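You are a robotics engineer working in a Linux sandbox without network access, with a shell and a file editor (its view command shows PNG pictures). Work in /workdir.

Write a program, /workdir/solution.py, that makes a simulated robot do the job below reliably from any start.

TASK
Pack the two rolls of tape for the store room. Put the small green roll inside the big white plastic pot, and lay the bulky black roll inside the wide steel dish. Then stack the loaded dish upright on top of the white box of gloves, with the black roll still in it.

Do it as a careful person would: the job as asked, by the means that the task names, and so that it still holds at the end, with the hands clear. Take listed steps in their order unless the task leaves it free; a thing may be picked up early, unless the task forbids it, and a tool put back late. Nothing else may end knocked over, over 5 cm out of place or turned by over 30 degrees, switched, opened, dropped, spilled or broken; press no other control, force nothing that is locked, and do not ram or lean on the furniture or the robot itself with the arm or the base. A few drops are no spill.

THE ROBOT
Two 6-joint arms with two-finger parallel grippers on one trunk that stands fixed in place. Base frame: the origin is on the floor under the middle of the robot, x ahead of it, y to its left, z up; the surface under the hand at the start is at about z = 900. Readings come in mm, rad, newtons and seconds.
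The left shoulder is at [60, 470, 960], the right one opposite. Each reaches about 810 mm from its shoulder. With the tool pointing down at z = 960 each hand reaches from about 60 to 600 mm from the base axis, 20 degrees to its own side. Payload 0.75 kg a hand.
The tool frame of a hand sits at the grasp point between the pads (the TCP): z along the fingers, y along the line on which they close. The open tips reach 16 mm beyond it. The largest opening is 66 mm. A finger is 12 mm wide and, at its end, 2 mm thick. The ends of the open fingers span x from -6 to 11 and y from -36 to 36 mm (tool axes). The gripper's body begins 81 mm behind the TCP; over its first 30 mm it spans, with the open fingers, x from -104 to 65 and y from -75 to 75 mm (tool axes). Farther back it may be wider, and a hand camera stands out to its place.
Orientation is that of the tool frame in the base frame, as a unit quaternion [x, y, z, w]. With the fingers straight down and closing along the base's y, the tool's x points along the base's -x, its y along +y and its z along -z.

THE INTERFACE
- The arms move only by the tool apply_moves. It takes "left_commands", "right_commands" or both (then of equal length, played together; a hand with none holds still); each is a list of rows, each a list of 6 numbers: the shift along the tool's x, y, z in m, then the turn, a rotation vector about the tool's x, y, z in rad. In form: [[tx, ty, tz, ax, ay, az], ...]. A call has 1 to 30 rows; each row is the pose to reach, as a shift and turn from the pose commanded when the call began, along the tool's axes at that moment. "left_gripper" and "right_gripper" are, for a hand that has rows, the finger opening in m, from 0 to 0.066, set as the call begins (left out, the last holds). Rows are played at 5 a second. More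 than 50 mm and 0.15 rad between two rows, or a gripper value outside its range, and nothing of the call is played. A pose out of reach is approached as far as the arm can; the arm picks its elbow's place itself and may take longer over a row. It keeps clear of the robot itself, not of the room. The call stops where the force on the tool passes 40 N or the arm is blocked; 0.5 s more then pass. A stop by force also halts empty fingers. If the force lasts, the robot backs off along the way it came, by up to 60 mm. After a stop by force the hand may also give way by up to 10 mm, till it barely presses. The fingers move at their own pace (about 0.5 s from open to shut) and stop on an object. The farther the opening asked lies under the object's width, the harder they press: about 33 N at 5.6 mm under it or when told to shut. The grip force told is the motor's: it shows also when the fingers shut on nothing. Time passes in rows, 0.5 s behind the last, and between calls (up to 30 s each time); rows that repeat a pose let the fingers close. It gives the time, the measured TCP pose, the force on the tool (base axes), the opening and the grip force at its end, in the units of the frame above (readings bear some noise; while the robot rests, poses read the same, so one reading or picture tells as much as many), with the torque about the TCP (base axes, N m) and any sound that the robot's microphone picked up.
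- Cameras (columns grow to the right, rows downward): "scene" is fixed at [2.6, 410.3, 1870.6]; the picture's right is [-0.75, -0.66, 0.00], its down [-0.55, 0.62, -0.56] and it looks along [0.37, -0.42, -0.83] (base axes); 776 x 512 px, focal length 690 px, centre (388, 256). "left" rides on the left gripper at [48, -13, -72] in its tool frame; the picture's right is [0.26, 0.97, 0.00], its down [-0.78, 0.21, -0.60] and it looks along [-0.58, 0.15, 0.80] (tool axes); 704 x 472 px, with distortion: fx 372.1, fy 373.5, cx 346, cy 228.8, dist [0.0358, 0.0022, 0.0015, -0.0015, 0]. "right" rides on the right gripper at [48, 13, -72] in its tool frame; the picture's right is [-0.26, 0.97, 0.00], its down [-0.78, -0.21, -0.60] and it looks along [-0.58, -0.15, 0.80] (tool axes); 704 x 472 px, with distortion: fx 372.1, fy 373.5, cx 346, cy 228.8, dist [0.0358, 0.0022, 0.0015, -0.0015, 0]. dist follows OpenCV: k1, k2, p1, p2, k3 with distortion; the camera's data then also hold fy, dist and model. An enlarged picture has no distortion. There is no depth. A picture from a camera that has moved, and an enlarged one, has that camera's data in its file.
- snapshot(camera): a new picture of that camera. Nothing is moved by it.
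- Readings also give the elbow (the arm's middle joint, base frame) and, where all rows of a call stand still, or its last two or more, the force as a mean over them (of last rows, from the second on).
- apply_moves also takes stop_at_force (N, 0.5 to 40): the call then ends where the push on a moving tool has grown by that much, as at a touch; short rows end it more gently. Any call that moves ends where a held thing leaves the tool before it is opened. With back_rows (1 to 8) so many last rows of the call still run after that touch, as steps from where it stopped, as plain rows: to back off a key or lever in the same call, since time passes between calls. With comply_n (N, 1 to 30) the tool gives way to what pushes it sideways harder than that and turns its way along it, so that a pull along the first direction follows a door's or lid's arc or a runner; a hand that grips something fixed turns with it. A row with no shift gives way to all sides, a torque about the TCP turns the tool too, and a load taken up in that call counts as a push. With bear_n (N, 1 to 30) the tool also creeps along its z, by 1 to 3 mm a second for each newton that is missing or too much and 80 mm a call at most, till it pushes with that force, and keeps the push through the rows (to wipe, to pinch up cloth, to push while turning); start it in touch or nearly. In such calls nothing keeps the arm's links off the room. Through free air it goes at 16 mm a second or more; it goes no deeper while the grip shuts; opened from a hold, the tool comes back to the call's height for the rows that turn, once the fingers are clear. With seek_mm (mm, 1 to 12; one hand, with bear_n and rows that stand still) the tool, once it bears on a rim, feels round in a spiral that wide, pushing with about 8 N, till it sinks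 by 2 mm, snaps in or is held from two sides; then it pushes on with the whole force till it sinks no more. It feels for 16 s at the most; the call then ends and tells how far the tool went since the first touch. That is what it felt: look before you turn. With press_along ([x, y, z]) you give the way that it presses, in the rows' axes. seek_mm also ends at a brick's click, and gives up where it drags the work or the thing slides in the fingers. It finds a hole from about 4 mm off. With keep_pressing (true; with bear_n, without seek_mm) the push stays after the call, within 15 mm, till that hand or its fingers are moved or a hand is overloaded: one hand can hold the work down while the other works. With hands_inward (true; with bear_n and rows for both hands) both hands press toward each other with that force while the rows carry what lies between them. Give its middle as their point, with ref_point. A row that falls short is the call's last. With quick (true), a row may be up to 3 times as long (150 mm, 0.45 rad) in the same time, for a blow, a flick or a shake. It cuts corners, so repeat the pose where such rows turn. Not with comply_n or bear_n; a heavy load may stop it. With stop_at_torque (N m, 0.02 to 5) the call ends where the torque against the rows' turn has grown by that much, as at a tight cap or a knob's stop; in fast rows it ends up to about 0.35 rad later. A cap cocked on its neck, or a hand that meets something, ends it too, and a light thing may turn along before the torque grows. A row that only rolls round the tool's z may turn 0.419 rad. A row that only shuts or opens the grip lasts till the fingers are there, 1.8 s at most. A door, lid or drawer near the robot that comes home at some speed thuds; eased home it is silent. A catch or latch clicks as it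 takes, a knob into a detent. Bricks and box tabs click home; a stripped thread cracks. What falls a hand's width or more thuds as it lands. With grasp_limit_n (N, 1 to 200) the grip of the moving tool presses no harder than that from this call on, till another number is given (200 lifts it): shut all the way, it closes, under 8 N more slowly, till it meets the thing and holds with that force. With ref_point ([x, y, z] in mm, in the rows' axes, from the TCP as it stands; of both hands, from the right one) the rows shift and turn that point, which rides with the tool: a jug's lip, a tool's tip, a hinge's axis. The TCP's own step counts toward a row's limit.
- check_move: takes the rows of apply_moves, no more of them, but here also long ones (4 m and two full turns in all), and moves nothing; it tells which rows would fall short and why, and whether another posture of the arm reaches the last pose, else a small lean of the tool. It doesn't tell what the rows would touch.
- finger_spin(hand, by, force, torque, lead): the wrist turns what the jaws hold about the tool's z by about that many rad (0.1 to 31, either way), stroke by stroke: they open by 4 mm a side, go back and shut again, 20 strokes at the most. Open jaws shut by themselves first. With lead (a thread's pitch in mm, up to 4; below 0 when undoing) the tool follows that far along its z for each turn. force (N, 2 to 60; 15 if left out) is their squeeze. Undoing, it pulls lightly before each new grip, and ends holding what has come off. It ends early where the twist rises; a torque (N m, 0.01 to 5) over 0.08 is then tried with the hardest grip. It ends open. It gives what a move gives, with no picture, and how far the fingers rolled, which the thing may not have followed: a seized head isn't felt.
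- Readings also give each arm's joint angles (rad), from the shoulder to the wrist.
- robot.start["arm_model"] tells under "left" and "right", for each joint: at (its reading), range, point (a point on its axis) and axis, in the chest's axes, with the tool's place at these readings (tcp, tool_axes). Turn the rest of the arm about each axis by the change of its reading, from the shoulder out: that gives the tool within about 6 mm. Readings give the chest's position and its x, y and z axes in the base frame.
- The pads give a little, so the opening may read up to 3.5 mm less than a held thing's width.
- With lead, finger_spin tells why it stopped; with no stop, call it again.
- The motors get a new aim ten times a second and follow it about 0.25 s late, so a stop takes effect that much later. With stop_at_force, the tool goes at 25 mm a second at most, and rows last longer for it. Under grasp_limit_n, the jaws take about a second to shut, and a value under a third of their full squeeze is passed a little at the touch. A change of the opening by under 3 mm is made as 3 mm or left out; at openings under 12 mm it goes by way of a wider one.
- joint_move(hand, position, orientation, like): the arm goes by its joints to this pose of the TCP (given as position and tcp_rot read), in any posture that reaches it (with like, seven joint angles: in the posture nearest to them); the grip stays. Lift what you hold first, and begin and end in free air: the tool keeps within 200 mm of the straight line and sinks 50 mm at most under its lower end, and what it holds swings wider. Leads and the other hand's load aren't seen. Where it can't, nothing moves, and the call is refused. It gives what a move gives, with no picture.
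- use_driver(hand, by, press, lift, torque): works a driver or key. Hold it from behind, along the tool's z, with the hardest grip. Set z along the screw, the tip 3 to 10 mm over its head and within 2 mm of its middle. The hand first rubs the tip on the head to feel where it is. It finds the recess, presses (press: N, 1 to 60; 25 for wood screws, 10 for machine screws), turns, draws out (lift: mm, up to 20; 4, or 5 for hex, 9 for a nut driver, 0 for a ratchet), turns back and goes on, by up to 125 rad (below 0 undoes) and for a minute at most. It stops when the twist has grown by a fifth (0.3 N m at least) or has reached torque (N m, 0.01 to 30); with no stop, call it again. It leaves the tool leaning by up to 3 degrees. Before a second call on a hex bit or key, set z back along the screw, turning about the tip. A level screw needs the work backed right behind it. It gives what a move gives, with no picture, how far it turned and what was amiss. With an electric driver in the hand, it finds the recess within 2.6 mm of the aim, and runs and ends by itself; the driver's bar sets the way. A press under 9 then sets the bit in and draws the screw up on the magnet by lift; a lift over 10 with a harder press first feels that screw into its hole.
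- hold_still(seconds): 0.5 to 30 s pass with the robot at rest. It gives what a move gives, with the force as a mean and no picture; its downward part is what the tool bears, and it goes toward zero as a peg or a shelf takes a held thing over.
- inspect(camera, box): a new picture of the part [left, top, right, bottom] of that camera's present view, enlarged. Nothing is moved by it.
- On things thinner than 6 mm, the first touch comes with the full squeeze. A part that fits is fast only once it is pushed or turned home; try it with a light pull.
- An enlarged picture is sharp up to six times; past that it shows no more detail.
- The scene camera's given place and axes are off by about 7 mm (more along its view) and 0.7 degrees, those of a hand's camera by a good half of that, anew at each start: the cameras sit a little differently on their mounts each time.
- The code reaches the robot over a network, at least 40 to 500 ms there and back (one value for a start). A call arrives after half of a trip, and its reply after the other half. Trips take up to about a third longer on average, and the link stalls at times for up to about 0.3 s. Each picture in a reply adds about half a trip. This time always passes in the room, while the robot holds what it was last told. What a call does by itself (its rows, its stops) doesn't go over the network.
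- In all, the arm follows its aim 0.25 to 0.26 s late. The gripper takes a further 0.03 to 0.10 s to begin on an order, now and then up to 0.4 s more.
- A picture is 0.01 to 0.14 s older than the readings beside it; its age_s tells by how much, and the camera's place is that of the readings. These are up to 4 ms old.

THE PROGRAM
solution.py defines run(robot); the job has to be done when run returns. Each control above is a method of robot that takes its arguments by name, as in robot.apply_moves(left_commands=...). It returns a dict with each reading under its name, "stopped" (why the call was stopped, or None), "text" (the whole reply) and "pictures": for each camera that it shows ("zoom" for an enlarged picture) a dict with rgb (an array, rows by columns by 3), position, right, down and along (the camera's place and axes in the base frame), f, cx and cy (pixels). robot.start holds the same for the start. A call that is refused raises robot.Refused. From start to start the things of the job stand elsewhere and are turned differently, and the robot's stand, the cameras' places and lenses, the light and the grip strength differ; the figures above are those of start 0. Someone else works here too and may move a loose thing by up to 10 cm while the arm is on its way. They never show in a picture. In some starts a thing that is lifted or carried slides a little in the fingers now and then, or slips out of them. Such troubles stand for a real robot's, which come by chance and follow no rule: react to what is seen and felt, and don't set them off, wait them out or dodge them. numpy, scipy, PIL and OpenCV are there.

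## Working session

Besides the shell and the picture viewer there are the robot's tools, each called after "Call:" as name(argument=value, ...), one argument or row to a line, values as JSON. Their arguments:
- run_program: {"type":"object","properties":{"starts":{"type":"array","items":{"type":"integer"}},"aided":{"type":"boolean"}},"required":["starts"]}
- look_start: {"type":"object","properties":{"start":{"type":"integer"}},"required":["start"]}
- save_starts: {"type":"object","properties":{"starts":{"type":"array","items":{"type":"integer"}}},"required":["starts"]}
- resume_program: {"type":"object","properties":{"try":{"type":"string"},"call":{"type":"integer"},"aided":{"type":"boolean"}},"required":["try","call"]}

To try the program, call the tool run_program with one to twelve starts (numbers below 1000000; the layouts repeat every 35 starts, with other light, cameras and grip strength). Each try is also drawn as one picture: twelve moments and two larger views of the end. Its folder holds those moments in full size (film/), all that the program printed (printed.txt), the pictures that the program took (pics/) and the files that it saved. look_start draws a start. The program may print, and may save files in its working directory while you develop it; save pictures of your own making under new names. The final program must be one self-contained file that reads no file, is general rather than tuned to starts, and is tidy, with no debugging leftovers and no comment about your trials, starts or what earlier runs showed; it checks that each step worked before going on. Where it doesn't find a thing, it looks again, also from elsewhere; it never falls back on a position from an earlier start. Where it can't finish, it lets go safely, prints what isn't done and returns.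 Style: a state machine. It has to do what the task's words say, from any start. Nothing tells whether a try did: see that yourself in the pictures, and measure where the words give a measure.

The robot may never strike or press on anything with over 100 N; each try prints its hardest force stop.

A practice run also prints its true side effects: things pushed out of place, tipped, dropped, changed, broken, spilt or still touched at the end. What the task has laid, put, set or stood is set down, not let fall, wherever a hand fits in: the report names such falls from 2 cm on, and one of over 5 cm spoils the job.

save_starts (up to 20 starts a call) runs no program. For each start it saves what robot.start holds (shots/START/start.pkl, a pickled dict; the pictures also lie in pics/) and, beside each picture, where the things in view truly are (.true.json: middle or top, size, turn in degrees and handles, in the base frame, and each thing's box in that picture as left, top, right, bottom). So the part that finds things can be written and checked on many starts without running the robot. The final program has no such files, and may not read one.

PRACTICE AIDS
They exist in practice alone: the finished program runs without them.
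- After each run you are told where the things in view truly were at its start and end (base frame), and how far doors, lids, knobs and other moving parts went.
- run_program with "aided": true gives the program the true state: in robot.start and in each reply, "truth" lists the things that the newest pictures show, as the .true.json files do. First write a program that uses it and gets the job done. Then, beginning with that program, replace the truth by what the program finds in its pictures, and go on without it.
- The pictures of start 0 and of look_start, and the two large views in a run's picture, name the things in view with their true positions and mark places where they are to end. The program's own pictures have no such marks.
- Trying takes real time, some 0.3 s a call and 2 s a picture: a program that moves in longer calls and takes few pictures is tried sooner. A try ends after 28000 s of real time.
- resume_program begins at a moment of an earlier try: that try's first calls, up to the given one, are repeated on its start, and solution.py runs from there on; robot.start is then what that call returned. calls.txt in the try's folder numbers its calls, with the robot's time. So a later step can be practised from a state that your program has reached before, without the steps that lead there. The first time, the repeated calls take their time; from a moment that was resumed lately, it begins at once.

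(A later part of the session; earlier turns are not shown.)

```bash
cd /workdir; cat runs/013_start32/trace.txt | cut -c1-260
```

```text
[0] t0 SURVEY green roll left 
   scene black roll [ 418.3 -302.7  900. ] tilt0.0 q0.96 s1.00  TRUE [415.0, -318.0] z900.0 t0
   scene dish [430.4 -96.9 900. ] tilt0.0 q0.93 s1.00  TRUE [426.0, -112.0] z900.0 t0
   scene box of gloves [644.6 -15.3 900. ] tilt0.0 q0.75 s1.00  TRUE [640.0, -30.0] z900.0 t0
   scene pot [449.5 154.6 900. ] tilt0.0 q0.90 s1.00  TRUE [445.0, 140.0] z900.0 t0
   scene green roll [521.6 307.  900. ] tilt0.0 q0.98 s1.00  TRUE [515.0, 291.0] z900.0 t0
[7] t2 PREVIEW green roll left 
   [9] hand pot [455.2 172.  883.9] tilt5.7 q0.51 s0.96 near [449.5 154.6 900. ]  TRUE [445.0, 140.0] z900.0 t0
   shift [  5.7  17.4 -16.1]
[10] t19 PICK green roll left 
   [13] hand green roll [527.7 314.2 902.9] tilt7.0 q0.94 s1.00 near [527.3 324.4 883.9]  TRUE [515.0, 291.0] z900.0 t0
   [16] hand green roll [512.5 291.5 895.4] tilt0.9 q1.00 s0.97 near [517.9 292.3 896.6]  TRUE [515.0, 291.0] z900.0 t0
   [22] last green roll [513.4 290.2 895.3] tilt0.0 q0.99 s0.73 d [-0.2 -1.  -0.4]
   feel False 933:8.0/7 924:-0.1/5 919:0.3/6 xy [-0.5  0.4]
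   gap 13.7 grip 33 [490.8 303.2 918.6]
   hold gap 13.7 [488.1 304.  938.3]  TRUE [510.0, 294.0] z918.0 t2  TRUE [445.0, 140.0] z900.0 t0
[28] t48 CARRY green roll left Stance(azimuth=165, side=1, pitch=12)
   glance [-43.3 -25.    0. ]
   hold gap 13.7 [ 407.3  150.5 1070.9]  TRUE [427.0, 143.0] z1043.0 t14  TRUE [445.0, 140.0] z900.0 t0
[32] t54 AIM green roll left 
   [33] confirm pot [452.2 155.8 883.9] tilt5.8 q0.07 s0.17 aim [455.2 172.  883.9] 20  TRUE [445.0, 140.0] z900.0 t0
   [34] search pot none
While putting the green roll inside the pot: the pot is not seen under the hand.
[34] t54 RECOVER green roll left 
[35] t57 PUT_BACK green roll left 
   hold gap 13.7 [497.9 315.9 976.1]  TRUE [507.0, 294.0] z948.0 t11  TRUE [445.0, 140.0] z900.0 t0
   feel True 950:3.0/7 946:-2.3/6 942:0.3/5 938:0.5/5 934:2.6/7 930:0.3/3 926:3.4/5 922:4.3/12 xy [2.  0.8]
   gap 20.5 grip 0 [505.3 315.  918.7]
[47] t77 SURVEY green roll left 
   scene green roll [524.5 327.1 883.9] tilt0.0 q0.98 s1.00  TRUE [512.0, 294.0] z900.0 t0
[51] t83 PREVIEW green roll left 
   [53] hand pot [468.3 138.8 884.7] tilt2.1 q0.41 s0.86 near [455.2 172.  883.9]  TRUE [445.0, 140.0] z900.0 t0
   [56] hand pot [454.2 139.2 891.6] tilt4.1 q0.56 s1.00 near [455.2 172.  883.9]  TRUE [445.0, 140.0] z900.0 t0
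   shift [  5.7  17.4 -16.1]
[57] t100 PICK green roll left 
   [60] hand green roll [519.9 294.3 900.1] tilt1.2 q0.96 s1.00 near [524.5 327.1 883.9]  TRUE [512.0, 294.0] z900.0 t0
   [64] hand green roll [511.5 292.6 900.7] tilt1.9 q0.99 s0.97 near [516.4 292.6 898.8]  TRUE [512.0, 294.0] z900.0 t0
   [66] last green roll [513.4 293.2 900.2] tilt0.0 q0.98 s0.81 d [-0.2 -0.3 -0.3]
   feel False 939:-0.0/6 930:-0.3/6 925:0.2/7 xy [0.2 0.3]
   gap 12.7 grip 33 [504.4 316.4 924.1]
   hold gap 12.7 [501.1 317.6 943. ]  TRUE [508.0, 296.0] z917.0 t2  TRUE [445.0, 140.0] z900.0 t0
[72] t136 CARRY green roll left Stance(azimuth=105, side=-1, pitch=0)
   glance [0. 0. 0.]
   hold gap 12.7 [ 450.6  149.5 1098. ]  TRUE [448.0, 126.0] z1065.0 t23  TRUE [445.0, 140.0] z900.0 t0
[76] t142 AIM green roll left 
   [77] confirm pot [454.7 145.4 899.1] tilt3.9 q0.76 s0.35 aim [454.2 139.2 900.5] 20  TRUE [445.0, 140.0] z900.0 t0
   hold gap 12.7 [ 449.2  148.1 1087.4]  TRUE [447.0, 124.0] z1054.0 t23  TRUE [445.0, 140.0] z900.0 t0
[80] t145 SET_DOWN green roll left Stance(azimuth=75, side=-1, pitch=7)
   feel True 1074:3.1/-11 1064:3.4/-3 xy [ 1.4 -1.2]
   hold gap 12.7 [ 448.8  147.4 1067.4]  TRUE [446.0, 124.0] z1035.0 t20  TRUE [445.0, 140.0] z900.0 t0
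While putting the green roll inside the pot: the green roll has not come to rest at the height expected.
[84] t149 RECOVER green roll left 
[85] t151 PUT_BACK green roll left 
   hold gap 12.5 [506.7 319.7 989.7]  TRUE [511.0, 297.0] z958.0 t13  TRUE [445.0, 140.0] z900.0 t0
   feel True 954:0.2/6 950:-0.6/5 946:-1.0/-0 942:-0.1/5 938:0.7/5 934:0.6/6 930:-0.4/6 926:3.1/10 922:5.3/15 xy [ 2.  -0.4]
   gap 20.5 grip 0 [507.5 317.1 919.5]
[98] t172 SURVEY green roll left 
   scene green roll [522.5 330.2 883.9] tilt0.0 q0.98 s1.00  TRUE [510.0, 297.0] z900.0 t0
[103] t183 PREVIEW green roll left 
   [105] hand pot [465.6 135.3 905.6] tilt2.7 q0.84 s1.00 near [451.9 136.9 900.5]  TRUE [445.0, 140.0] z900.0 t0
   [106] search pot none
   shift [  5.7  17.4 -16.1]
[106] t193 PICK green roll left 
   [109] hand green roll [497.8 299.4 899. ] tilt3.1 q0.98 s1.00 near [522.5 330.2 883.9]  TRUE [510.0, 297.0] z900.0 t0
   [112] hand green roll [511.3 297.2 899.9] tilt0.3 q0.97 s0.97 near [508.3 298.1 897.9]  TRUE [510.0, 297.0] z900.0 t0
   [118] last green roll [511.2 296.9 900.4] tilt0.0 q0.96 s0.81 d [ 0.2 -0.2  0.4]
   feel False 938:5.8/7 929:-0.1/6 924:-0.4/7 xy [-0.6 -0.1]
   gap 12.7 grip 32 [506.7 321.7 922.7]
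   hold gap 12.7 [506.1 323.  943.9]  TRUE [507.0, 300.0] z920.0 t2  TRUE [445.0, 140.0] z900.0 t0
[124] t226 CARRY green roll left Stance(azimuth=90, side=-1, pitch=0)
   glance [0. 0. 0.]
   hold gap 12.7 [ 448.2  149.  1094.6]  TRUE [445.0, 125.0] z1062.0 t25  TRUE [445.0, 140.0] z900.0 t0
[128] t232 AIM green roll left 
   [129] confirm pot [452.  135.4 898.3] tilt0.2 q0.70 s0.33 aim [452.3 137.1 900.9] 20  TRUE [445.0, 140.0] z900.0 t0
   hold gap 12.7 [ 449.1  146.6 1091.5]  TRUE [446.0, 123.0] z1058.0 t25  TRUE [445.0, 140.0] z900.0 t0
[135] t238 SET_DOWN green roll left Stance(azimuth=75, side=-1, pitch=7)
   feel True 1074:1.1/7 1064:-5.1/-0 1054:0.1/-7 1044:4.0/6 xy [ 1.7 -0.8]
   hold gap 12.7 [ 450.5  145.1 1048.3]  TRUE [447.0, 122.0] z1017.0 t18  TRUE [445.0, 140.0] z900.0 t0
While putting the green roll inside the pot: the green roll has not come to rest at the height expected.
[141] t246 RECOVER green roll left 
[142] t248 PUT_BACK green roll left 
   hold gap 12.5 [493.5 316.  987.9]  TRUE [506.0, 299.0] z956.0 t12  TRUE [445.0, 140.0] z900.0 t0
   feel True 953:-0.9/4 949:1.3/6 945:-1.6/6 941:-1.5/5 937:1.5/6 933:0.8/6 929:-0.3/6 925:3.4/6 921:6.0/14 xy [ 1.5 -0.7]
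   gap 20.5 grip 0 [495.7 315.2 918.7]
[155] t268 SURVEY green roll left 
   scene green roll [516.6 332.1 883.9] tilt0.0 q0.98 s1.00  TRUE [504.0, 299.0] z900.0 t0
[159] t277 PREVIEW green roll left 
   [162] hand pot [457.1 137.1 892.4] tilt1.2 q0.51 s0.96 near [451.5 135.4 900.9]  TRUE [445.0, 140.0] z900.0 t0
   shift [  5.7  17.4 -16.1]
[163] t292 PICK green roll left 
   [165] hand green roll [500.6 299.2 897.8] tilt0.4 q0.97 s1.00 near [516.6 332.1 883.9]  TRUE [504.0, 299.0] z900.0 t0
   [168] hand green roll [507.8 297.9 900.4] tilt1.0 q0.99 s0.98 near [502.1 299.4 897.6]  TRUE [504.0, 299.0] z900.0 t0
   [171] last green roll [506.2 297.8 900. ] tilt0.0 q0.99 s0.81 d [-0.4 -0.4  0.1]
   feel False 938:1.7/7 929:-0.5/6 924:-0.6/5 xy [0.5 0.4]
   gap 13.7 grip 33 [487.7 313.3 922.9]
   hold gap 13.7 [483.4 315.4 941. ]  TRUE [500.0, 301.0] z916.0 t2  TRUE [445.0, 140.0] z900.0 t0
[177] t316 CARRY green roll left Stance(azimuth=135, side=-1, pitch=0)
   glance [0. 0. 0.]
   hold gap 13.3 [ 454.1  147.7 1102.8]  TRUE [452.0, 123.0] z1070.0 t26  TRUE [445.0, 140.0] z900.0 t0
[181] t322 AIM green roll left 
   [182] confirm pot [452.9 137.9 897.4] tilt1.4 q0.76 s0.42 aim [457.1 137.1 899.9] 20  TRUE [445.0, 140.0] z900.0 t0
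   hold gap 13.3 [ 448.8  145.6 1083.9]  TRUE [447.0, 121.0] z1051.0 t25  TRUE [445.0, 140.0] z900.0 t0
[188] t329 SET_DOWN green roll left Stance(azimuth=75, side=-1, pitch=7)
   feel True 1073:14.3/-3 1063:8.3/4 xy [0.5 1.2]
   hold gap 13.3 [ 446.8  148.4 1071.7]  TRUE [445.0, 124.0] z1039.0 t22  TRUE [445.0, 140.0] z900.0 t0
While putting the green roll inside the pot: the green roll has not come to rest at the height expected.
[192] t334 RECOVER green roll left 
[193] t336 PUT_BACK green roll left 
   hold gap 13.3 [500.7 322.1 983.6]  TRUE [505.0, 299.0] z953.0 t11  TRUE [445.0, 140.0] z900.0 t0
   feel True 953:0.7/7 949:-0.2/7 945:-0.0/6 941:-0.3/7 937:-0.9/6 933:1.6/6 929:0.4/10 925:3.8/7 921:6.3/15 917:9.1/28 xy [ 3.  -1.2]
   gap 22.2 grip 3 [503.7 323.5 917.1]
[207] t358 SURVEY green roll left 
   scene green roll [513.6 337.7 883.9] tilt0.0 q0.98 s1.00  TRUE [501.0, 304.0] z900.0 t0
[212] t369 PREVIEW green roll left 
   [215] hand pot [454.7 140.1 896.6] tilt1.2 q0.70 s0.92 near [450.7 135.5 899.9]  TRUE [445.0, 140.0] z900.0 t0
   shift [  5.7  17.4 -16.1]
[216] t384 PICK green roll left 
   [218] hand green roll [493.  304.1 898.7] tilt2.1 q0.97 s1.00 near [513.6 337.7 883.9]  TRUE [501.0, 304.0] z900.0 t0
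   [221] hand green roll [503.9 303.9 900. ] tilt0.8 q0.98 s0.97 near [500.  306.3 897.1]  TRUE [501.0, 304.0] z900.0 t0
   [223] last green roll [502.7 303.6 900.3] tilt0.1 q0.99 s0.80 d [-0.3 -0.2  0.5]
   feel False 938:-0.2/6 929:-0.2/7 924:0.3/7 xy [-0.   0.2]
   gap 13.7 grip 33 [487.9 322.8 923.2]
   hold gap 13.7 [484.5 324.3 941.7]  TRUE [497.0, 305.0] z916.0 t2  TRUE [445.0, 140.0] z900.0 t0
[229] t405 CARRY green roll left Stance(azimuth=120, side=-1, pitch=0)
   glance [0. 0. 0.]
   hold gap 13.5 [ 449.3  146.9 1095.2]  TRUE [447.0, 122.0] z1065.0 t26  TRUE [445.0, 140.0] z900.0 t0
[233] t411 AIM green roll left 
   [234] confirm pot [451.6 136.2 896.9] tilt0.3 q0.68 s0.34 aim [449.9 136.4 899.8] 20  TRUE [445.0, 140.0] z900.0 t0
   hold gap 13.5 [ 447.4  147.3 1084.9]  TRUE [445.0, 123.0] z1053.0 t25  TRUE [445.0, 140.0] z900.0 t0
[240] t418 SET_DOWN green roll left Stance(azimuth=75, side=-1, pitch=7)
   feel True 1073:15.4/-12 1063:6.6/8 xy [ 1.9 -0.7]
   hold gap 13.5 [ 448.5  147.2 1069.9]  TRUE [446.0, 123.0] z1038.0 t23  TRUE [445.0, 140.0] z900.0 t0
While putting the green roll inside the pot: the green roll has not come to rest at the height expected.
[244] t422 RECOVER green roll left 
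[245] t425 PUT_BACK green roll left 
   hold gap 13.3 [517.9 319.9 985.4]  TRUE [500.0, 302.0] z956.0 t12  TRUE [445.0, 140.0] z900.0 t0
   feel True 953:0.3/6 949:-2.9/5 945:0.5/4 941:1.3/6 937:0.5/7 933:0.8/6 929:-1.3/6 925:0.8/13 921:4.6/16 917:8.2/21 xy [ 1.6 -0. ]
   gap 21.5 grip 0 [520.  320.2 914.7]
[261] t457 SURVEY green roll left 
   scene green roll [515.5 336.8 883.9] tilt0.0 q0.98 s1.00  TRUE [503.0, 303.0] z900.0 t0
[265] t463 PREVIEW green roll left 
   [268] hand pot [455.3 138.5 891. ] tilt1.3 q0.54 s0.99 near [451.  136.2 899.8]  TRUE [445.0, 140.0] z900.0 t0
   shift [  5.7  17.4 -16.1]
[269] t478 PICK green roll left 
   [271] hand green roll [499.5 305.3 897.2] tilt1.1 q0.98 s1.00 near [515.5 336.8 883.9]  TRUE [503.0, 303.0] z900.0 t0
   [274] hand green roll [506.3 302.6 900.4] tilt1.2 q0.99 s0.97 near [503.3 304.7 897. ]  TRUE [503.0, 303.0] z900.0 t0
   [277] last green roll [505.3 302.7 900.2] tilt0.1 q0.99 s0.81 d [ 0.4 -0.2  0.3]
   feel False 938:-0.6/6 929:0.7/2 924:1.2/7 xy [ 0.2 -0.9]
   gap 12.7 grip 34 [485.2 318.4 921.8]
   hold gap 12.7 [482.1 317.7 948.4]  TRUE [498.0, 303.0] z925.0 t1  TRUE [445.0, 140.0] z900.0 t0
[287] t505 CARRY green roll left Stance(azimuth=135, side=-1, pitch=0)
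   glance [0. 0. 0.]
   hold gap 12.7 [ 453.   149.8 1100.5]  TRUE [450.0, 126.0] z1071.0 t26  TRUE [445.0, 140.0] z900.0 t0
[291] t512 AIM green roll left 
   [292] confirm pot [452.5 140.5 897.5] tilt1.3 q0.77 s0.42 aim [455.3 138.5 899.9] 20  TRUE [445.0, 140.0] z900.0 t0
   hold gap 12.5 [ 448.7  147.2 1083.8]  TRUE [445.0, 124.0] z1052.0 t25  TRUE [445.0, 140.0] z900.0 t0
[298] t518 SET_DOWN green roll left Stance(azimuth=75, side=-1, pitch=7)
   feel True 1073:13.7/-9 1063:8.5/8 xy [0.2 0.9]
   hold gap 12.5 [ 447.2  150.3 1071.9]  TRUE [444.0, 127.0] z1041.0 t23  TRUE [445.0, 140.0] z900.0 t0
While putting the green roll inside the pot: the green roll has not come to rest at the height expected.
[302] t522 RECOVER green roll left 
[303] t524 PUT_BACK green roll left 
   hold gap 12.5 [519.1 319.2 978.3]  TRUE [501.0, 302.0] z952.0 t13  TRUE [445.0, 140.0] z900.0 t0
   feel True 953:4.8/6 949:-3.8/5 945:0.0/-1 941:2.1/4 937:-1.5/-0 933:2.3/5 929:0.3/5 925:0.1/6 921:2.3/13 xy [1.  0.4]
   gap 20.5 grip 0 [523.4 319.5 921.2]
[318] t556 SURVEY green roll left 
   scene green roll [518.8 336.6 883.9] tilt0.0 q0.98 s1.00  TRUE [506.0, 303.0] z900.0 t0
[322] t562 PREVIEW green roll left 
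   [325] hand pot [456.2 139.4 891.8] tilt1.9 q0.56 s0.96 near [451.5 137.7 899.9]  TRUE [445.0, 140.0] z900.0 t0
   shift [  5.7  17.4 -16.1]
[326] t577 PICK green roll left 
   [328] hand green roll [500.9 304.8 897.6] tilt1.1 q0.97 s1.00 near [518.8 336.6 883.9]  TRUE [506.0, 303.0] z900.0 t0
   [331] hand green roll [510.  302.1 900.8] tilt1.2 q0.97 s0.97 near [504.6 303.4 897.8]  TRUE [506.0, 303.0] z900.0 t0
   [333] last green roll [508.2 302.4 900.2] tilt0.0 q0.98 s0.81 d [-0.5 -0.3 -0. ]
   feel False 938:-0.2/7 929:0.5/6 924:0.2/8 xy [ 0.3 -0.8]
   gap 13.7 grip 33 [489.5 316.9 924. ]
   hold gap 13.7 [486.  319.2 940.6]  TRUE [502.0, 305.0] z915.0 t2  TRUE [445.0, 140.0] z900.0 t0
[339] t599 CARRY green roll left Stance(azimuth=135, side=-1, pitch=0)
   glance [0. 0. 0.]
   hold gap 13.7 [ 454.6  152.7 1107.3]  TRUE [452.0, 128.0] z1075.0 t24  TRUE [445.0, 140.0] z900.0 t0
[343] t606 AIM green roll left 
   [344] confirm pot [453.6 141.9 898.1] tilt1.8 q0.75 s0.41 aim [456.2 139.4 900.2] 20  TRUE [445.0, 140.0] z900.0 t0
   hold gap 13.5 [ 447.8  147.5 1082.3]  TRUE [445.0, 123.0] z1048.0 t23  TRUE [445.0, 140.0] z900.0 t0
[350] t612 SET_DOWN green roll left Stance(azimuth=75, side=-1, pitch=7)
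   feel True 1074:13.7/-10 1064:5.6/4 xy [0.6 0.4]
   hold gap 13.5 [ 447.6  150.5 1069.3]  TRUE [445.0, 126.0] z1036.0 t20  TRUE [445.0, 140.0] z900.0 t0
While putting the green roll inside the pot: the green roll has not come to rest at the height expected.
[354] t617 RECOVER green roll left 
[355] t619 PUT_BACK green roll left 
   hold gap 13.5 [523.6 318.7 980.9]  TRUE [505.0, 301.0] z954.0 t10  TRUE [445.0, 140.0] z900.0 t0
   feel True 954:5.1/6 950:-1.4/5 946:1.3/6 942:-0.7/6 938:0.5/6 934:-0.7/4 930:-0.2/6 926:-0.6/6 922:3.3/10 918:6.1/11 914:7.9/19 xy [ 2.2 -1.7]
   gap 21.7 grip 3 [528.7 317.7 914.5]
[372] t653 SURVEY green roll left 
   scene green roll [520.7 335.6 883.9] tilt0.0 q0.98 s1.00  TRUE [508.0, 302.0] z900.0 t0
[376] t659 PREVIEW green roll left 
   [379] hand pot [455.1 139.9 892.4] tilt1.8 q0.51 s0.95 near [451.4 138.4 900.2]  TRUE [445.0, 140.0] z900.0 t0
   shift [  5.7  17.4 -16.1]
[380] t674 PICK green roll left 
   [382] hand green roll [503.1 304.3 897.4] tilt1.1 q0.98 s1.00 near [520.7 335.6 883.9]  TRUE [508.0, 302.0] z900.0 t0
   [385] hand green roll [510.1 302.5 900.4] tilt0.6 q0.96 s0.98 near [506.2 302.4 897.8]  TRUE [508.0, 302.0] z900.0 t0
   [390] last green roll [509.1 302.3 900.5] tilt0.0 q0.95 s0.81 d [-0.3 -0.2  0.1]
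   feel False 938:5.0/6 929:2.1/6 924:-2.4/1 xy [-0.1  0.5]
   gap 13.7 grip 33 [505.  327.4 921.7]
   hold gap 13.7 [504.3 327.  953.7]  TRUE [506.0, 303.0] z931.0 t1  TRUE [445.0, 140.0] z900.0 t0
[400] t704 CARRY green roll left Stance(azimuth=90, side=-1, pitch=0)
   glance [0. 0. 0.]
< truncated lines 207-268 >
...7 -109.8  916.9]  TRUE [428.0, -115.0] z914.0 t0
   [530] confirm dish [ 423.8 -111.3  902.8] tilt1.0 q0.89 s0.43 aim [ 427.  -109.8  902.9] 8  TRUE [425.0, -117.0] z900.0 t0
[530] t896 SURVEY black roll right 
   scene black roll [431.  -78.  916.2] tilt0.0 q0.94 s1.00  TRUE [428.0, -115.0] z914.0 t0
[532] t902 PREVIEW black roll right 
   [534] hand dish [ 427.5 -114.8  901.7] tilt0.1 q0.79 s0.53 near [ 426.5 -113.3  902. ]  TRUE [425.0, -117.0] z900.0 t0
   shift [  5.7  17.4 -16.1]
[535] t907 PICK black roll right 
   [537] hand black roll [ 427.3 -111.1  916.4] tilt0.8 q0.88 s1.00 near [431.  -78.  916.2]  TRUE [428.0, -115.0] z914.0 t0
   [540] hand black roll [ 430.2 -112.3  914.9] tilt0.8 q1.00 s0.49 near [ 427.9 -113.4  916.5]  TRUE [428.0, -115.0] z914.0 t0
   [543] last black roll [ 429.  -111.2  914.8] tilt0.0 q1.00 s0.43 d [-0.1  0.3 -0.2]
   feel False 982:-0.6/7 973:1.4/7 954:1.5/8 xy [0.  0.4]
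   gap 17.3 grip 33 [ 408.1 -154.2  953. ]
   hold gap 17.1 [ 406.6 -156.1  977.8]  TRUE [426.0, -118.0] z936.0 t1  TRUE [425.0, -117.0] z900.0 t0
[550] t927 CARRY black roll right Stance(azimuth=240, side=-1, pitch=0)
   glance [ 0. 25.  0.]
   hold gap 17.1 [ 406.5 -133.8 1027. ]  TRUE [426.0, -95.0] z987.0 t0  TRUE [425.0, -117.0] z900.0 t0
[554] t930 AIM black roll right 
   [555] confirm dish [ 425.3 -113.9  901.6] tilt0.0 q0.40 s0.11 aim [ 427.1 -114.6  901.6] 20  TRUE [425.0, -117.0] z900.0 t0
   hold gap 17.1 [ 408.7 -152.4 1005. ]  TRUE [427.0, -114.0] z962.0 t2  TRUE [425.0, -117.0] z900.0 t0
[559] t934 SET_DOWN black roll right Stance(azimuth=240, side=-1, pitch=0)
   feel True 1005:1.8/3 995:3.9/3 986:4.0/4 980:5.8/-5 974:5.1/4 969:-0.6/3 965:0.1/4 962:0.3/4 959:0.3/4 956:-0.7/4 953:0.5/5 950:3.3/13 xy [ 0.6 -0. ]
   hold gap 17.1 [ 406.8 -157.6  952.9]  TRUE [426.0, -119.0] z914.0 t0  TRUE [425.0, -117.0] z900.0 t0
   gap 30.0 grip 0 [ 406.7 -157.3  948.7]
[574] t953 CHECK black roll right 
   [577] hand black roll [ 424.2 -115.3  916.4] tilt0.7 q1.00 s1.00 near [ 427.1 -114.6  915.6]  TRUE [426.0, -120.0] z914.0 t0
   [577] confirm dish [ 423.5 -112.9  903. ] tilt0.8 q0.93 s0.56 aim [ 424.2 -115.1  902.4] 8  TRUE [425.0, -117.0] z900.0 t0
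[577] t956 SURVEY black roll right 
   scene black roll [428.8 -82.5 916.6] tilt0.0 q0.92 s1.00  TRUE [426.0, -120.0] z914.0 t0
[579] t960 PREVIEW black roll right 
   [581] hand dish [ 426.5 -120.6  899.1] tilt2.5 q0.89 s0.55 near [ 424.  -115.5  903.1]  TRUE [425.0, -117.0] z900.0 t0
   shift [  5.7  17.4 -16.1]
[582] t965 PICK black roll right 
   [584] hand black roll [ 426.9 -110.9  917.4] tilt2.0 q0.85 s1.00 near [428.8 -82.5 916.6]  TRUE [426.0, -120.0] z914.0 t0
   [587] hand black roll [ 426.8 -117.8  916.2] tilt1.0 q1.00 s0.87 near [ 425.8 -117.3  916.6]  TRUE [426.0, -120.0] z914.0 t0
   [590] last black roll [ 425.9 -115.9  915.1] tilt0.1 q0.99 s0.77 d [-0.3  0.4 -0.9]
   feel False 983:0.5/7 974:-1.6/6 955:3.7/15 xy [0.  0.6]
   gap 19.4 grip 33 [ 381.8 -123.7  954.9]
   hold gap 19.4 [ 378.  -130.   972.8]  TRUE [424.0, -125.0] z928.0 t2  TRUE [429.0, -119.0] z900.0 t0
[600] t992 CARRY black roll right Stance(azimuth=195, side=1, pitch=0)
   [602] zoom dish [433.  -78.6 883.9] tilt0.0 q0.41 s0.48
   [602] search dish none
   glance [ 21.7 -12.5   0. ]
   hold gap 20.1 [ 413.5 -153.5 1022.4]  TRUE [443.0, -129.0] z934.0 t15  TRUE [429.0, -119.0] z900.0 t0
[605] t996 AIM black roll right 
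   [606] confirm dish [ 429.7 -115.9  901.3] tilt0.4 q0.36 s0.16 aim [ 428.9 -111.9  902.4] 20  TRUE [429.0, -119.0] z900.0 t0
   hold gap 20.1 [ 398.5 -142.7 1009. ]  TRUE [428.0, -120.0] z920.0 t16  TRUE [429.0, -119.0] z900.0 t0
[610] t1000 SET_DOWN black roll right Stance(azimuth=225, side=1, pitch=0)
   feel True 1005:0.4/3 995:3.4/3 986:4.8/5 980:6.7/-2 974:6.4/7 969:5.7/12 xy [-0.7 -0.3]
   hold gap 19.2 [ 392.  -143.6  975.1]  TRUE [427.0, -116.0] z914.0 t0  TRUE [429.0, -119.0] z900.0 t0
While laying the black roll inside the dish: the black roll has not come to rest at the height expected.
[618] t1011 RECOVER black roll right 
[619] t1013 PUT_BACK black roll right 
   hold gap 19.2 [ 385.9 -137.7  994.5]  TRUE [427.0, -120.0] z931.0 t1  TRUE [429.0, -119.0] z900.0 t0
   feel True 985:-5.9/2 981:-4.3/1 977:-0.3/-1 973:2.5/-0 969:6.4/7 xy [-0.8 -0. ]
   gap 30.2 grip 0 [ 382.4 -137.4  975.5]
[628] t1025 SURVEY black roll right 
   scene black roll [439.8 -89.6 883.9] tilt0.0 q0.75 s1.00  TRUE [424.0, -119.0] z914.0 t0
   scene dish [440.  -86.2 883.9] tilt0.0 q0.93 s0.71  TRUE [429.0, -119.0] z900.0 t0
[632] t1031 PREVIEW black roll right 
   [634] hand black roll [ 430.8 -117.8  902.9] tilt9.7 q0.44 s1.00 near [439.8 -89.6 883.9]  TRUE [424.0, -119.0] z914.0 t0
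   [636] hand black roll [ 424.9 -108.5  897.8] tilt0.6 q0.46 s0.92 near [439.8 -89.6 883.9]  TRUE [424.0, -119.0] z914.0 t0
   [639] hand black roll [ 416.8 -108.7  881.9] tilt3.6 q0.35 s1.00 near [439.8 -89.6 883.9]  TRUE [424.0, -119.0] z914.0 t0
While laying the black roll inside the dish: the right hand does not see the dish where it was.
[639] t1050 RECOVER black roll right 
[640] t1052 SURVEY black roll right 
[642] t1057 PREVIEW black roll right 
   [644] hand black roll [ 428.3 -117.9  904.6] tilt7.6 q0.45 s1.00 near [439.8 -89.6 883.9]  TRUE [424.0, -119.0] z914.0 t0
   [646] hand black roll [ 422.3 -109.6  890.5] tilt4.1 q0.36 s0.93 near [439.8 -89.6 883.9]  TRUE [424.0, -119.0] z914.0 t0
   [649] hand black roll [ 416.3 -108.4  882. ] tilt3.9 q0.33 s1.00 near [439.8 -89.6 883.9]  TRUE [424.0, -119.0] z914.0 t0
While laying the black roll inside the dish: the right hand does not see the dish where it was.
[649] t1075 RECOVER black roll right 
[650] t1077 SURVEY black roll right 
[652] t1081 PREVIEW black roll right 
   [654] hand black roll [ 432.2 -117.4  900.4] tilt11.4 q0.48 s1.00 near [439.8 -89.6 883.9]  TRUE [424.0, -119.0] z914.0 t0
   [656] hand black roll [ 423.5 -111.2  899.2] tilt2.2 q0.40 s0.94 near [439.8 -89.6 883.9]  TRUE [424.0, -119.0] z914.0 t0
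   [659] hand black roll [ 420.4 -105.8  883. ] tilt2.9 q0.30 s1.00 near [439.8 -89.6 883.9]  TRUE [424.0, -119.0] z914.0 t0
While laying the black roll inside the dish: the right hand does not see the dish where it was.
[659] t1100 RECOVER black roll right 
[660] t1102 SURVEY black roll right 
[662] t1106 PREVIEW black roll right 
   [664] hand black roll [ 431.5 -117.   901.4] tilt10.3 q0.46 s1.00 near [439.8 -89.6 883.9]  TRUE [424.0, -119.0] z914.0 t0
   [666] hand black roll [ 431.7 -116.   900.5] tilt9.6 q0.50 s0.92 near [439.8 -89.6 883.9]  TRUE [424.0, -119.0] z914.0 t0
   [669] hand black roll [ 416.4 -108.6  881. ] tilt3.8 q0.32 s1.00 near [439.8 -89.6 883.9]  TRUE [424.0, -119.0] z914.0 t0
While laying the black roll inside the dish: the right hand does not see the dish where it was.
[669] t1125 RECOVER black roll right 
[670] t1127 SURVEY black roll right 
[672] t1131 PREVIEW black roll right 
   [674] hand black roll [ 435.4 -111.3  896.5] tilt12.3 q0.46 s1.00 near [439.8 -89.6 883.9]  TRUE [424.0, -119.0] z914.0 t0
   [676] hand black roll [ 430.3 -117.1  901.8] tilt8.3 q0.49 s0.97 near [439.8 -89.6 883.9]  TRUE [424.0, -119.0] z914.0 t0
   [679] hand black roll [ 417.2 -108.2  880.2] tilt3.9 q0.35 s1.00 near [439.8 -89.6 883.9]  TRUE [424.0, -119.0] z914.0 t0
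While laying the black roll inside the dish: the right hand does not see the dish where it was.
[679] t1150 RECOVER black roll right 
[680] t1152 SURVEY black roll right 
[682] t1156 PREVIEW black roll right 
   [684] hand black roll [ 407.7 -110.5  894.8] tilt11.8 q0.40 s1.00 near [439.8 -89.6 883.9]  TRUE [424.0, -119.0] z914.0 t0
   [686] hand black roll [ 432.5 -113.9  902.3] tilt8.0 q0.54 s0.97 near [439.8 -89.6 883.9]  TRUE [424.0, -119.0] z914.0 t0
   [686] confirm dish [ 435.1 -116.8  888.5] tilt7.9 q0.68 s0.37 aim [ 434.3 -114.7  888.4] 8  TRUE [429.0, -119.0] z900.0 t0
   shift [  5.7  17.4 -16.1]
[687] t1166 CHECK black roll right 
   [689] hand black roll [ 431.6 -115.5  908.4] tilt6.0 q0.57 s1.00 near [ 432.5 -113.9  902.3]  TRUE [424.0, -119.0] z914.0 t0
   [689] confirm dish [ 434.4 -116.6  894.3] tilt5.8 q0.61 s0.41 aim [ 432.8 -116.3  894.5] 8  TRUE [429.0, -119.0] z900.0 t0
[689] t1168 SURVEY black roll right 
[691] t1173 PREVIEW dish right 
   [693] hand box of gloves [643.1   5.7 888.5] tilt2.2 q0.38 s0.94 near [650.4   2.1 883.9]  TRUE [640.0, -30.0] z900.0 t0
   [695] hand box of gloves [647.2   9.2 885.2] tilt0.9 q0.60 s0.95 near [650.4   2.1 883.9]  TRUE [640.0, -30.0] z900.0 t0
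   shift [  2.6  24.5 -14.8]
[696] t1182 PICK dish right 
   [698] hand black roll [ 414.5 -115.9  902. ] tilt9.4 q0.49 s1.00 near [436.7 -82.5 885.2]  TRUE [424.0, -119.0] z914.0 t0
   [700] hand black roll [ 418.9 -118.6  899.8] tilt8.4 q0.50 s1.00 near [436.7 -82.5 885.2]  TRUE [424.0, -119.0] z914.0 t0
   [700] confirm dish [ 421.2 -116.2  886.1] tilt8.4 q0.54 s0.40 aim [ 416.9 -118.9  886. ] 8  TRUE [429.0, -119.0] z900.0 t0
   [700] hand dish [ 435.4 -115.8  893.4] tilt2.8 q0.83 s0.27 near [ 416.9 -118.9  886. ]  TRUE [429.0, -119.0] z900.0 t0
   [703] hand black roll [ 421.6 -107.   906. ] tilt8.6 q0.49 s0.53 near [ 418.9 -118.6  899.8]  TRUE [424.0, -119.0] z914.0 t0
While stacking the loaded dish on the box of gloves: the dish is no longer under the hand.
[703] t1200 RECOVER dish right 
   gap 65.9 grip 0 [ 361.3 -155.8  978. ]
[706] t1206 SURVEY dish right 
[709] t1213 PREVIEW dish right 
   [711] hand box of gloves [648.1   5.4 887.7] tilt2.5 q0.30 s0.93 near [647.2   9.2 885.2]  TRUE [640.0, -30.0] z900.0 t0
   [713] hand box of gloves [646.  -10.9 883.9] tilt3.0 q0.35 s0.92 near [647.2   9.2 885.2]  TRUE [640.0, -30.0] z900.0 t0
   [715] hand box of gloves [644.3 -27.6 888.4] tilt0.8 q0.48 s0.96 near [647.2   9.2 885.2]  TRUE [640.0, -30.0] z900.0 t0
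While stacking the loaded dish on the box of gloves: the right hand does not see the box of gloves where it was.
[715] t1228 RECOVER dish right 
[716] t1230 SURVEY dish right 
[718] t1234 PREVIEW dish right 
   [720] hand box of gloves [639.9  -1.8 888. ] tilt1.7 q0.41 s0.90 near [647.2   9.2 885.2]  TRUE [640.0, -30.0] z900.0 t0
   [722] hand box of gloves [647.  -10.9 883.6] tilt2.7 q0.38 s0.95 near [647.2   9.2 885.2]  TRUE [640.0, -30.0] z900.0 t0
   [724] hand box of gloves [644.1 -27.9 888.7] tilt0.8 q0.47 s0.95 near [647.2   9.2 885.2]  TRUE [640.0, -30.0] z900.0 t0
While stacking the loaded dish on the box of gloves: the right hand does not see the box of gloves where it was.
[724] t1249 RECOVER dish right 
[725] t1252 SURVEY dish right 
[727] t1255 PREVIEW dish right 
   [729] hand box of gloves [638.1 -10.1 894.9] tilt1.8 q0.41 s0.88 near [647.2   9.2 885.2]  TRUE [640.0, -30.0] z900.0 t0
   [731] hand box of gloves [648.7  -8.4 882.8] tilt2.7 q0.30 s0.95 near [647.2   9.2 885.2]  TRUE [640.0, -30.0] z900.0 t0
   [733] hand box of gloves [644.7 -27.6 888.4] tilt1.0 q0.50 s0.94 near [647.2   9.2 885.2]  TRUE [640.0, -30.0] z900.0 t0
While stacking the loaded dish on the box of gloves: the right hand does not see the box of gloves where it was.
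[733] t1270 RECOVER dish right 
[734] t1273 SURVEY dish right 
[736] t1276 PREVIEW dish right 
   [738] hand box of gloves [638.4 -12.  896.1] tilt1.9 q0.41 s0.88 near [647.2   9.2 885.2]  TRUE [640.0, -30.0] z900.0 t0
   [740] hand box of gloves [649.3  -9.  882.2] tilt2.6 q0.28 s0.95 near [647.2   9.2 885.2]  TRUE [640.0, -30.0] z900.0 t0
   [742] hand box of gloves [645.  -28.2 887.2] tilt0.9 q0.51 s0.95 near [647.2   9.2 885.2]  TRUE [640.0, -30.0] z900.0 t0
   shift [  2.6  24.5 -14.8]
[743] t1292 PICK dish right 
   [746] hand black roll [ 421.6 -111.9  910.1] tilt4.1 q0.65 s1.00 near [ 418.9 -118.6  899.8]  TRUE [424.0, -119.0] z914.0 t0
   [746] confirm dish [ 427.2 -112.8  896.5] tilt4.0 q0.77 s0.41 aim [ 420.6 -111.8  896.1] 8  TRUE [429.0, -119.0] z900.0 t0
   [749] hand black roll [ 424.9 -119.6  905.4] tilt3.1 q0.98 s0.63 near [ 434.1 -112.6  908.9]  TRUE [424.0, -119.0] z914.0 t0
   [749] confirm dish [ 429.7 -120.3  892.1] tilt3.2 q0.91 s0.36 aim [ 431.9 -121.1  891.4] 4  TRUE [429.0, -119.0] z900.0 t0
   [753] last black roll [ 423.  -116.6  908.3] tilt0.3 q1.00 s0.50 d [0.5 0.1 0.6]
   feel False 950:8.5/-1 942:6.7/5 929:1.0/8 xy [-2.  -1.1]
   gap 2.9 grip 33 [ 397.9 -180.4  925.8]
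   hold gap 3.2 [ 396.4 -181.4  939.5]  TRUE [432.0, -122.0] z902.0 t6  TRUE [640.0, -30.0] z900.0 t0
[760] t1325 CARRY dish right Stance(azimuth=240, side=-1, pitch=46)
   glance [-12.5 -21.7  30. ]
   STOP stopped in row 10 (right hand): the held thing left the tool; the commanded pose is now the measured one
While stacking the loaded dish on the box of gloves: the right arm was stopped: stopped in row 10 (right hand): the held thing left the tool; the commanded pose is now the measured one.
[763] t1329 RECOVER dish right 
[764] t1331 SURVEY dish right 
   scene black roll [ 399.8 -137.9  885.2] tilt0.0 q0.74 s1.00  TRUE [388.0, -174.0] z914.0 t0
   scene dish [ 398.2 -134.   885.2] tilt0.0 q0.96 s0.74  TRUE [392.0, -174.0] z900.0 t0
[768] t1334 PREVIEW dish right 
   [770] hand box of gloves [668.1  -1.6 882. ] tilt3.4 q0.31 s0.99 near [645.  -28.2 887.2]  TRUE [640.0, -30.0] z900.0 t0
   [772] hand box of gloves [654.8  33.7 886. ] tilt2.9 q0.38 s0.98 near [645.  -28.2 887.2]  TRUE [640.0, -30.0] z900.0 t0
   [774] hand box of gloves [683.4 -11.4 888.2] tilt3.0 q0.43 s0.92 near [645.  -28.2 887.2]  TRUE [640.0, -30.0] z900.0 t0
While stacking the loaded dish on the box of gloves: the right hand does not see the box of gloves where it was.
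[774] t1348 RECOVER dish right 
[775] t1350 SURVEY dish right 
[777] t1353 PREVIEW dish right 
   [779] hand box of gloves [669.5   0.8 879.4] tilt3.7 q0.28 s0.96 near [645.  -28.2 887.2]  TRUE [640.0, -30.0] z900.0 t0
   [781] hand box of gloves [654.7  32.5 886.9] tilt2.7 q0.36 s0.98 near [645.  -28.2 887.2]  TRUE [640.0, -30.0] z900.0 t0
   [783] hand box of gloves [682.2 -11.  887.8] tilt3.1 q0.46 s0.92 near [645.  -28.2 887.2]  TRUE [640.0, -30.0] z900.0 t0
While stacking the loaded dish on the box of gloves: the right hand does not see the box of gloves where it was.
[783] t1366 RECOVER dish right 
[784] t1368 SURVEY dish right 
[786] t1372 PREVIEW dish right 
   [788] hand box of gloves [662.1 -24.2 885.4] tilt2.6 q0.27 s0.86 near [645.  -28.2 887.2]  TRUE [640.0, -30.0] z900.0 t0
   [790] hand box of gloves [654.5  33.3 886.4] tilt2.8 q0.36 s0.98 near [645.  -28.2 887.2]  TRUE [640.0, -30.0] z900.0 t0
   [792] hand box of gloves [682.3 -10.6 887.5] tilt3.1 q0.43 s0.91 near [645.  -28.2 887.2]  TRUE [640.0, -30.0] z900.0 t0
While stacking the loaded dish on the box of gloves: the right hand does not see the box of gloves where it was.
[792] t1384 RECOVER dish right 
[793] t1386 SURVEY dish right 
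Not done: putting the green roll inside the pot; stacking the loaded dish on the box of gloves.
  left: min elbow 64 maxF 28 F*sin p90 12.1 max 19.9
  right: min elbow 62 maxF 28 F*sin p90 13.9 max 15.9
```

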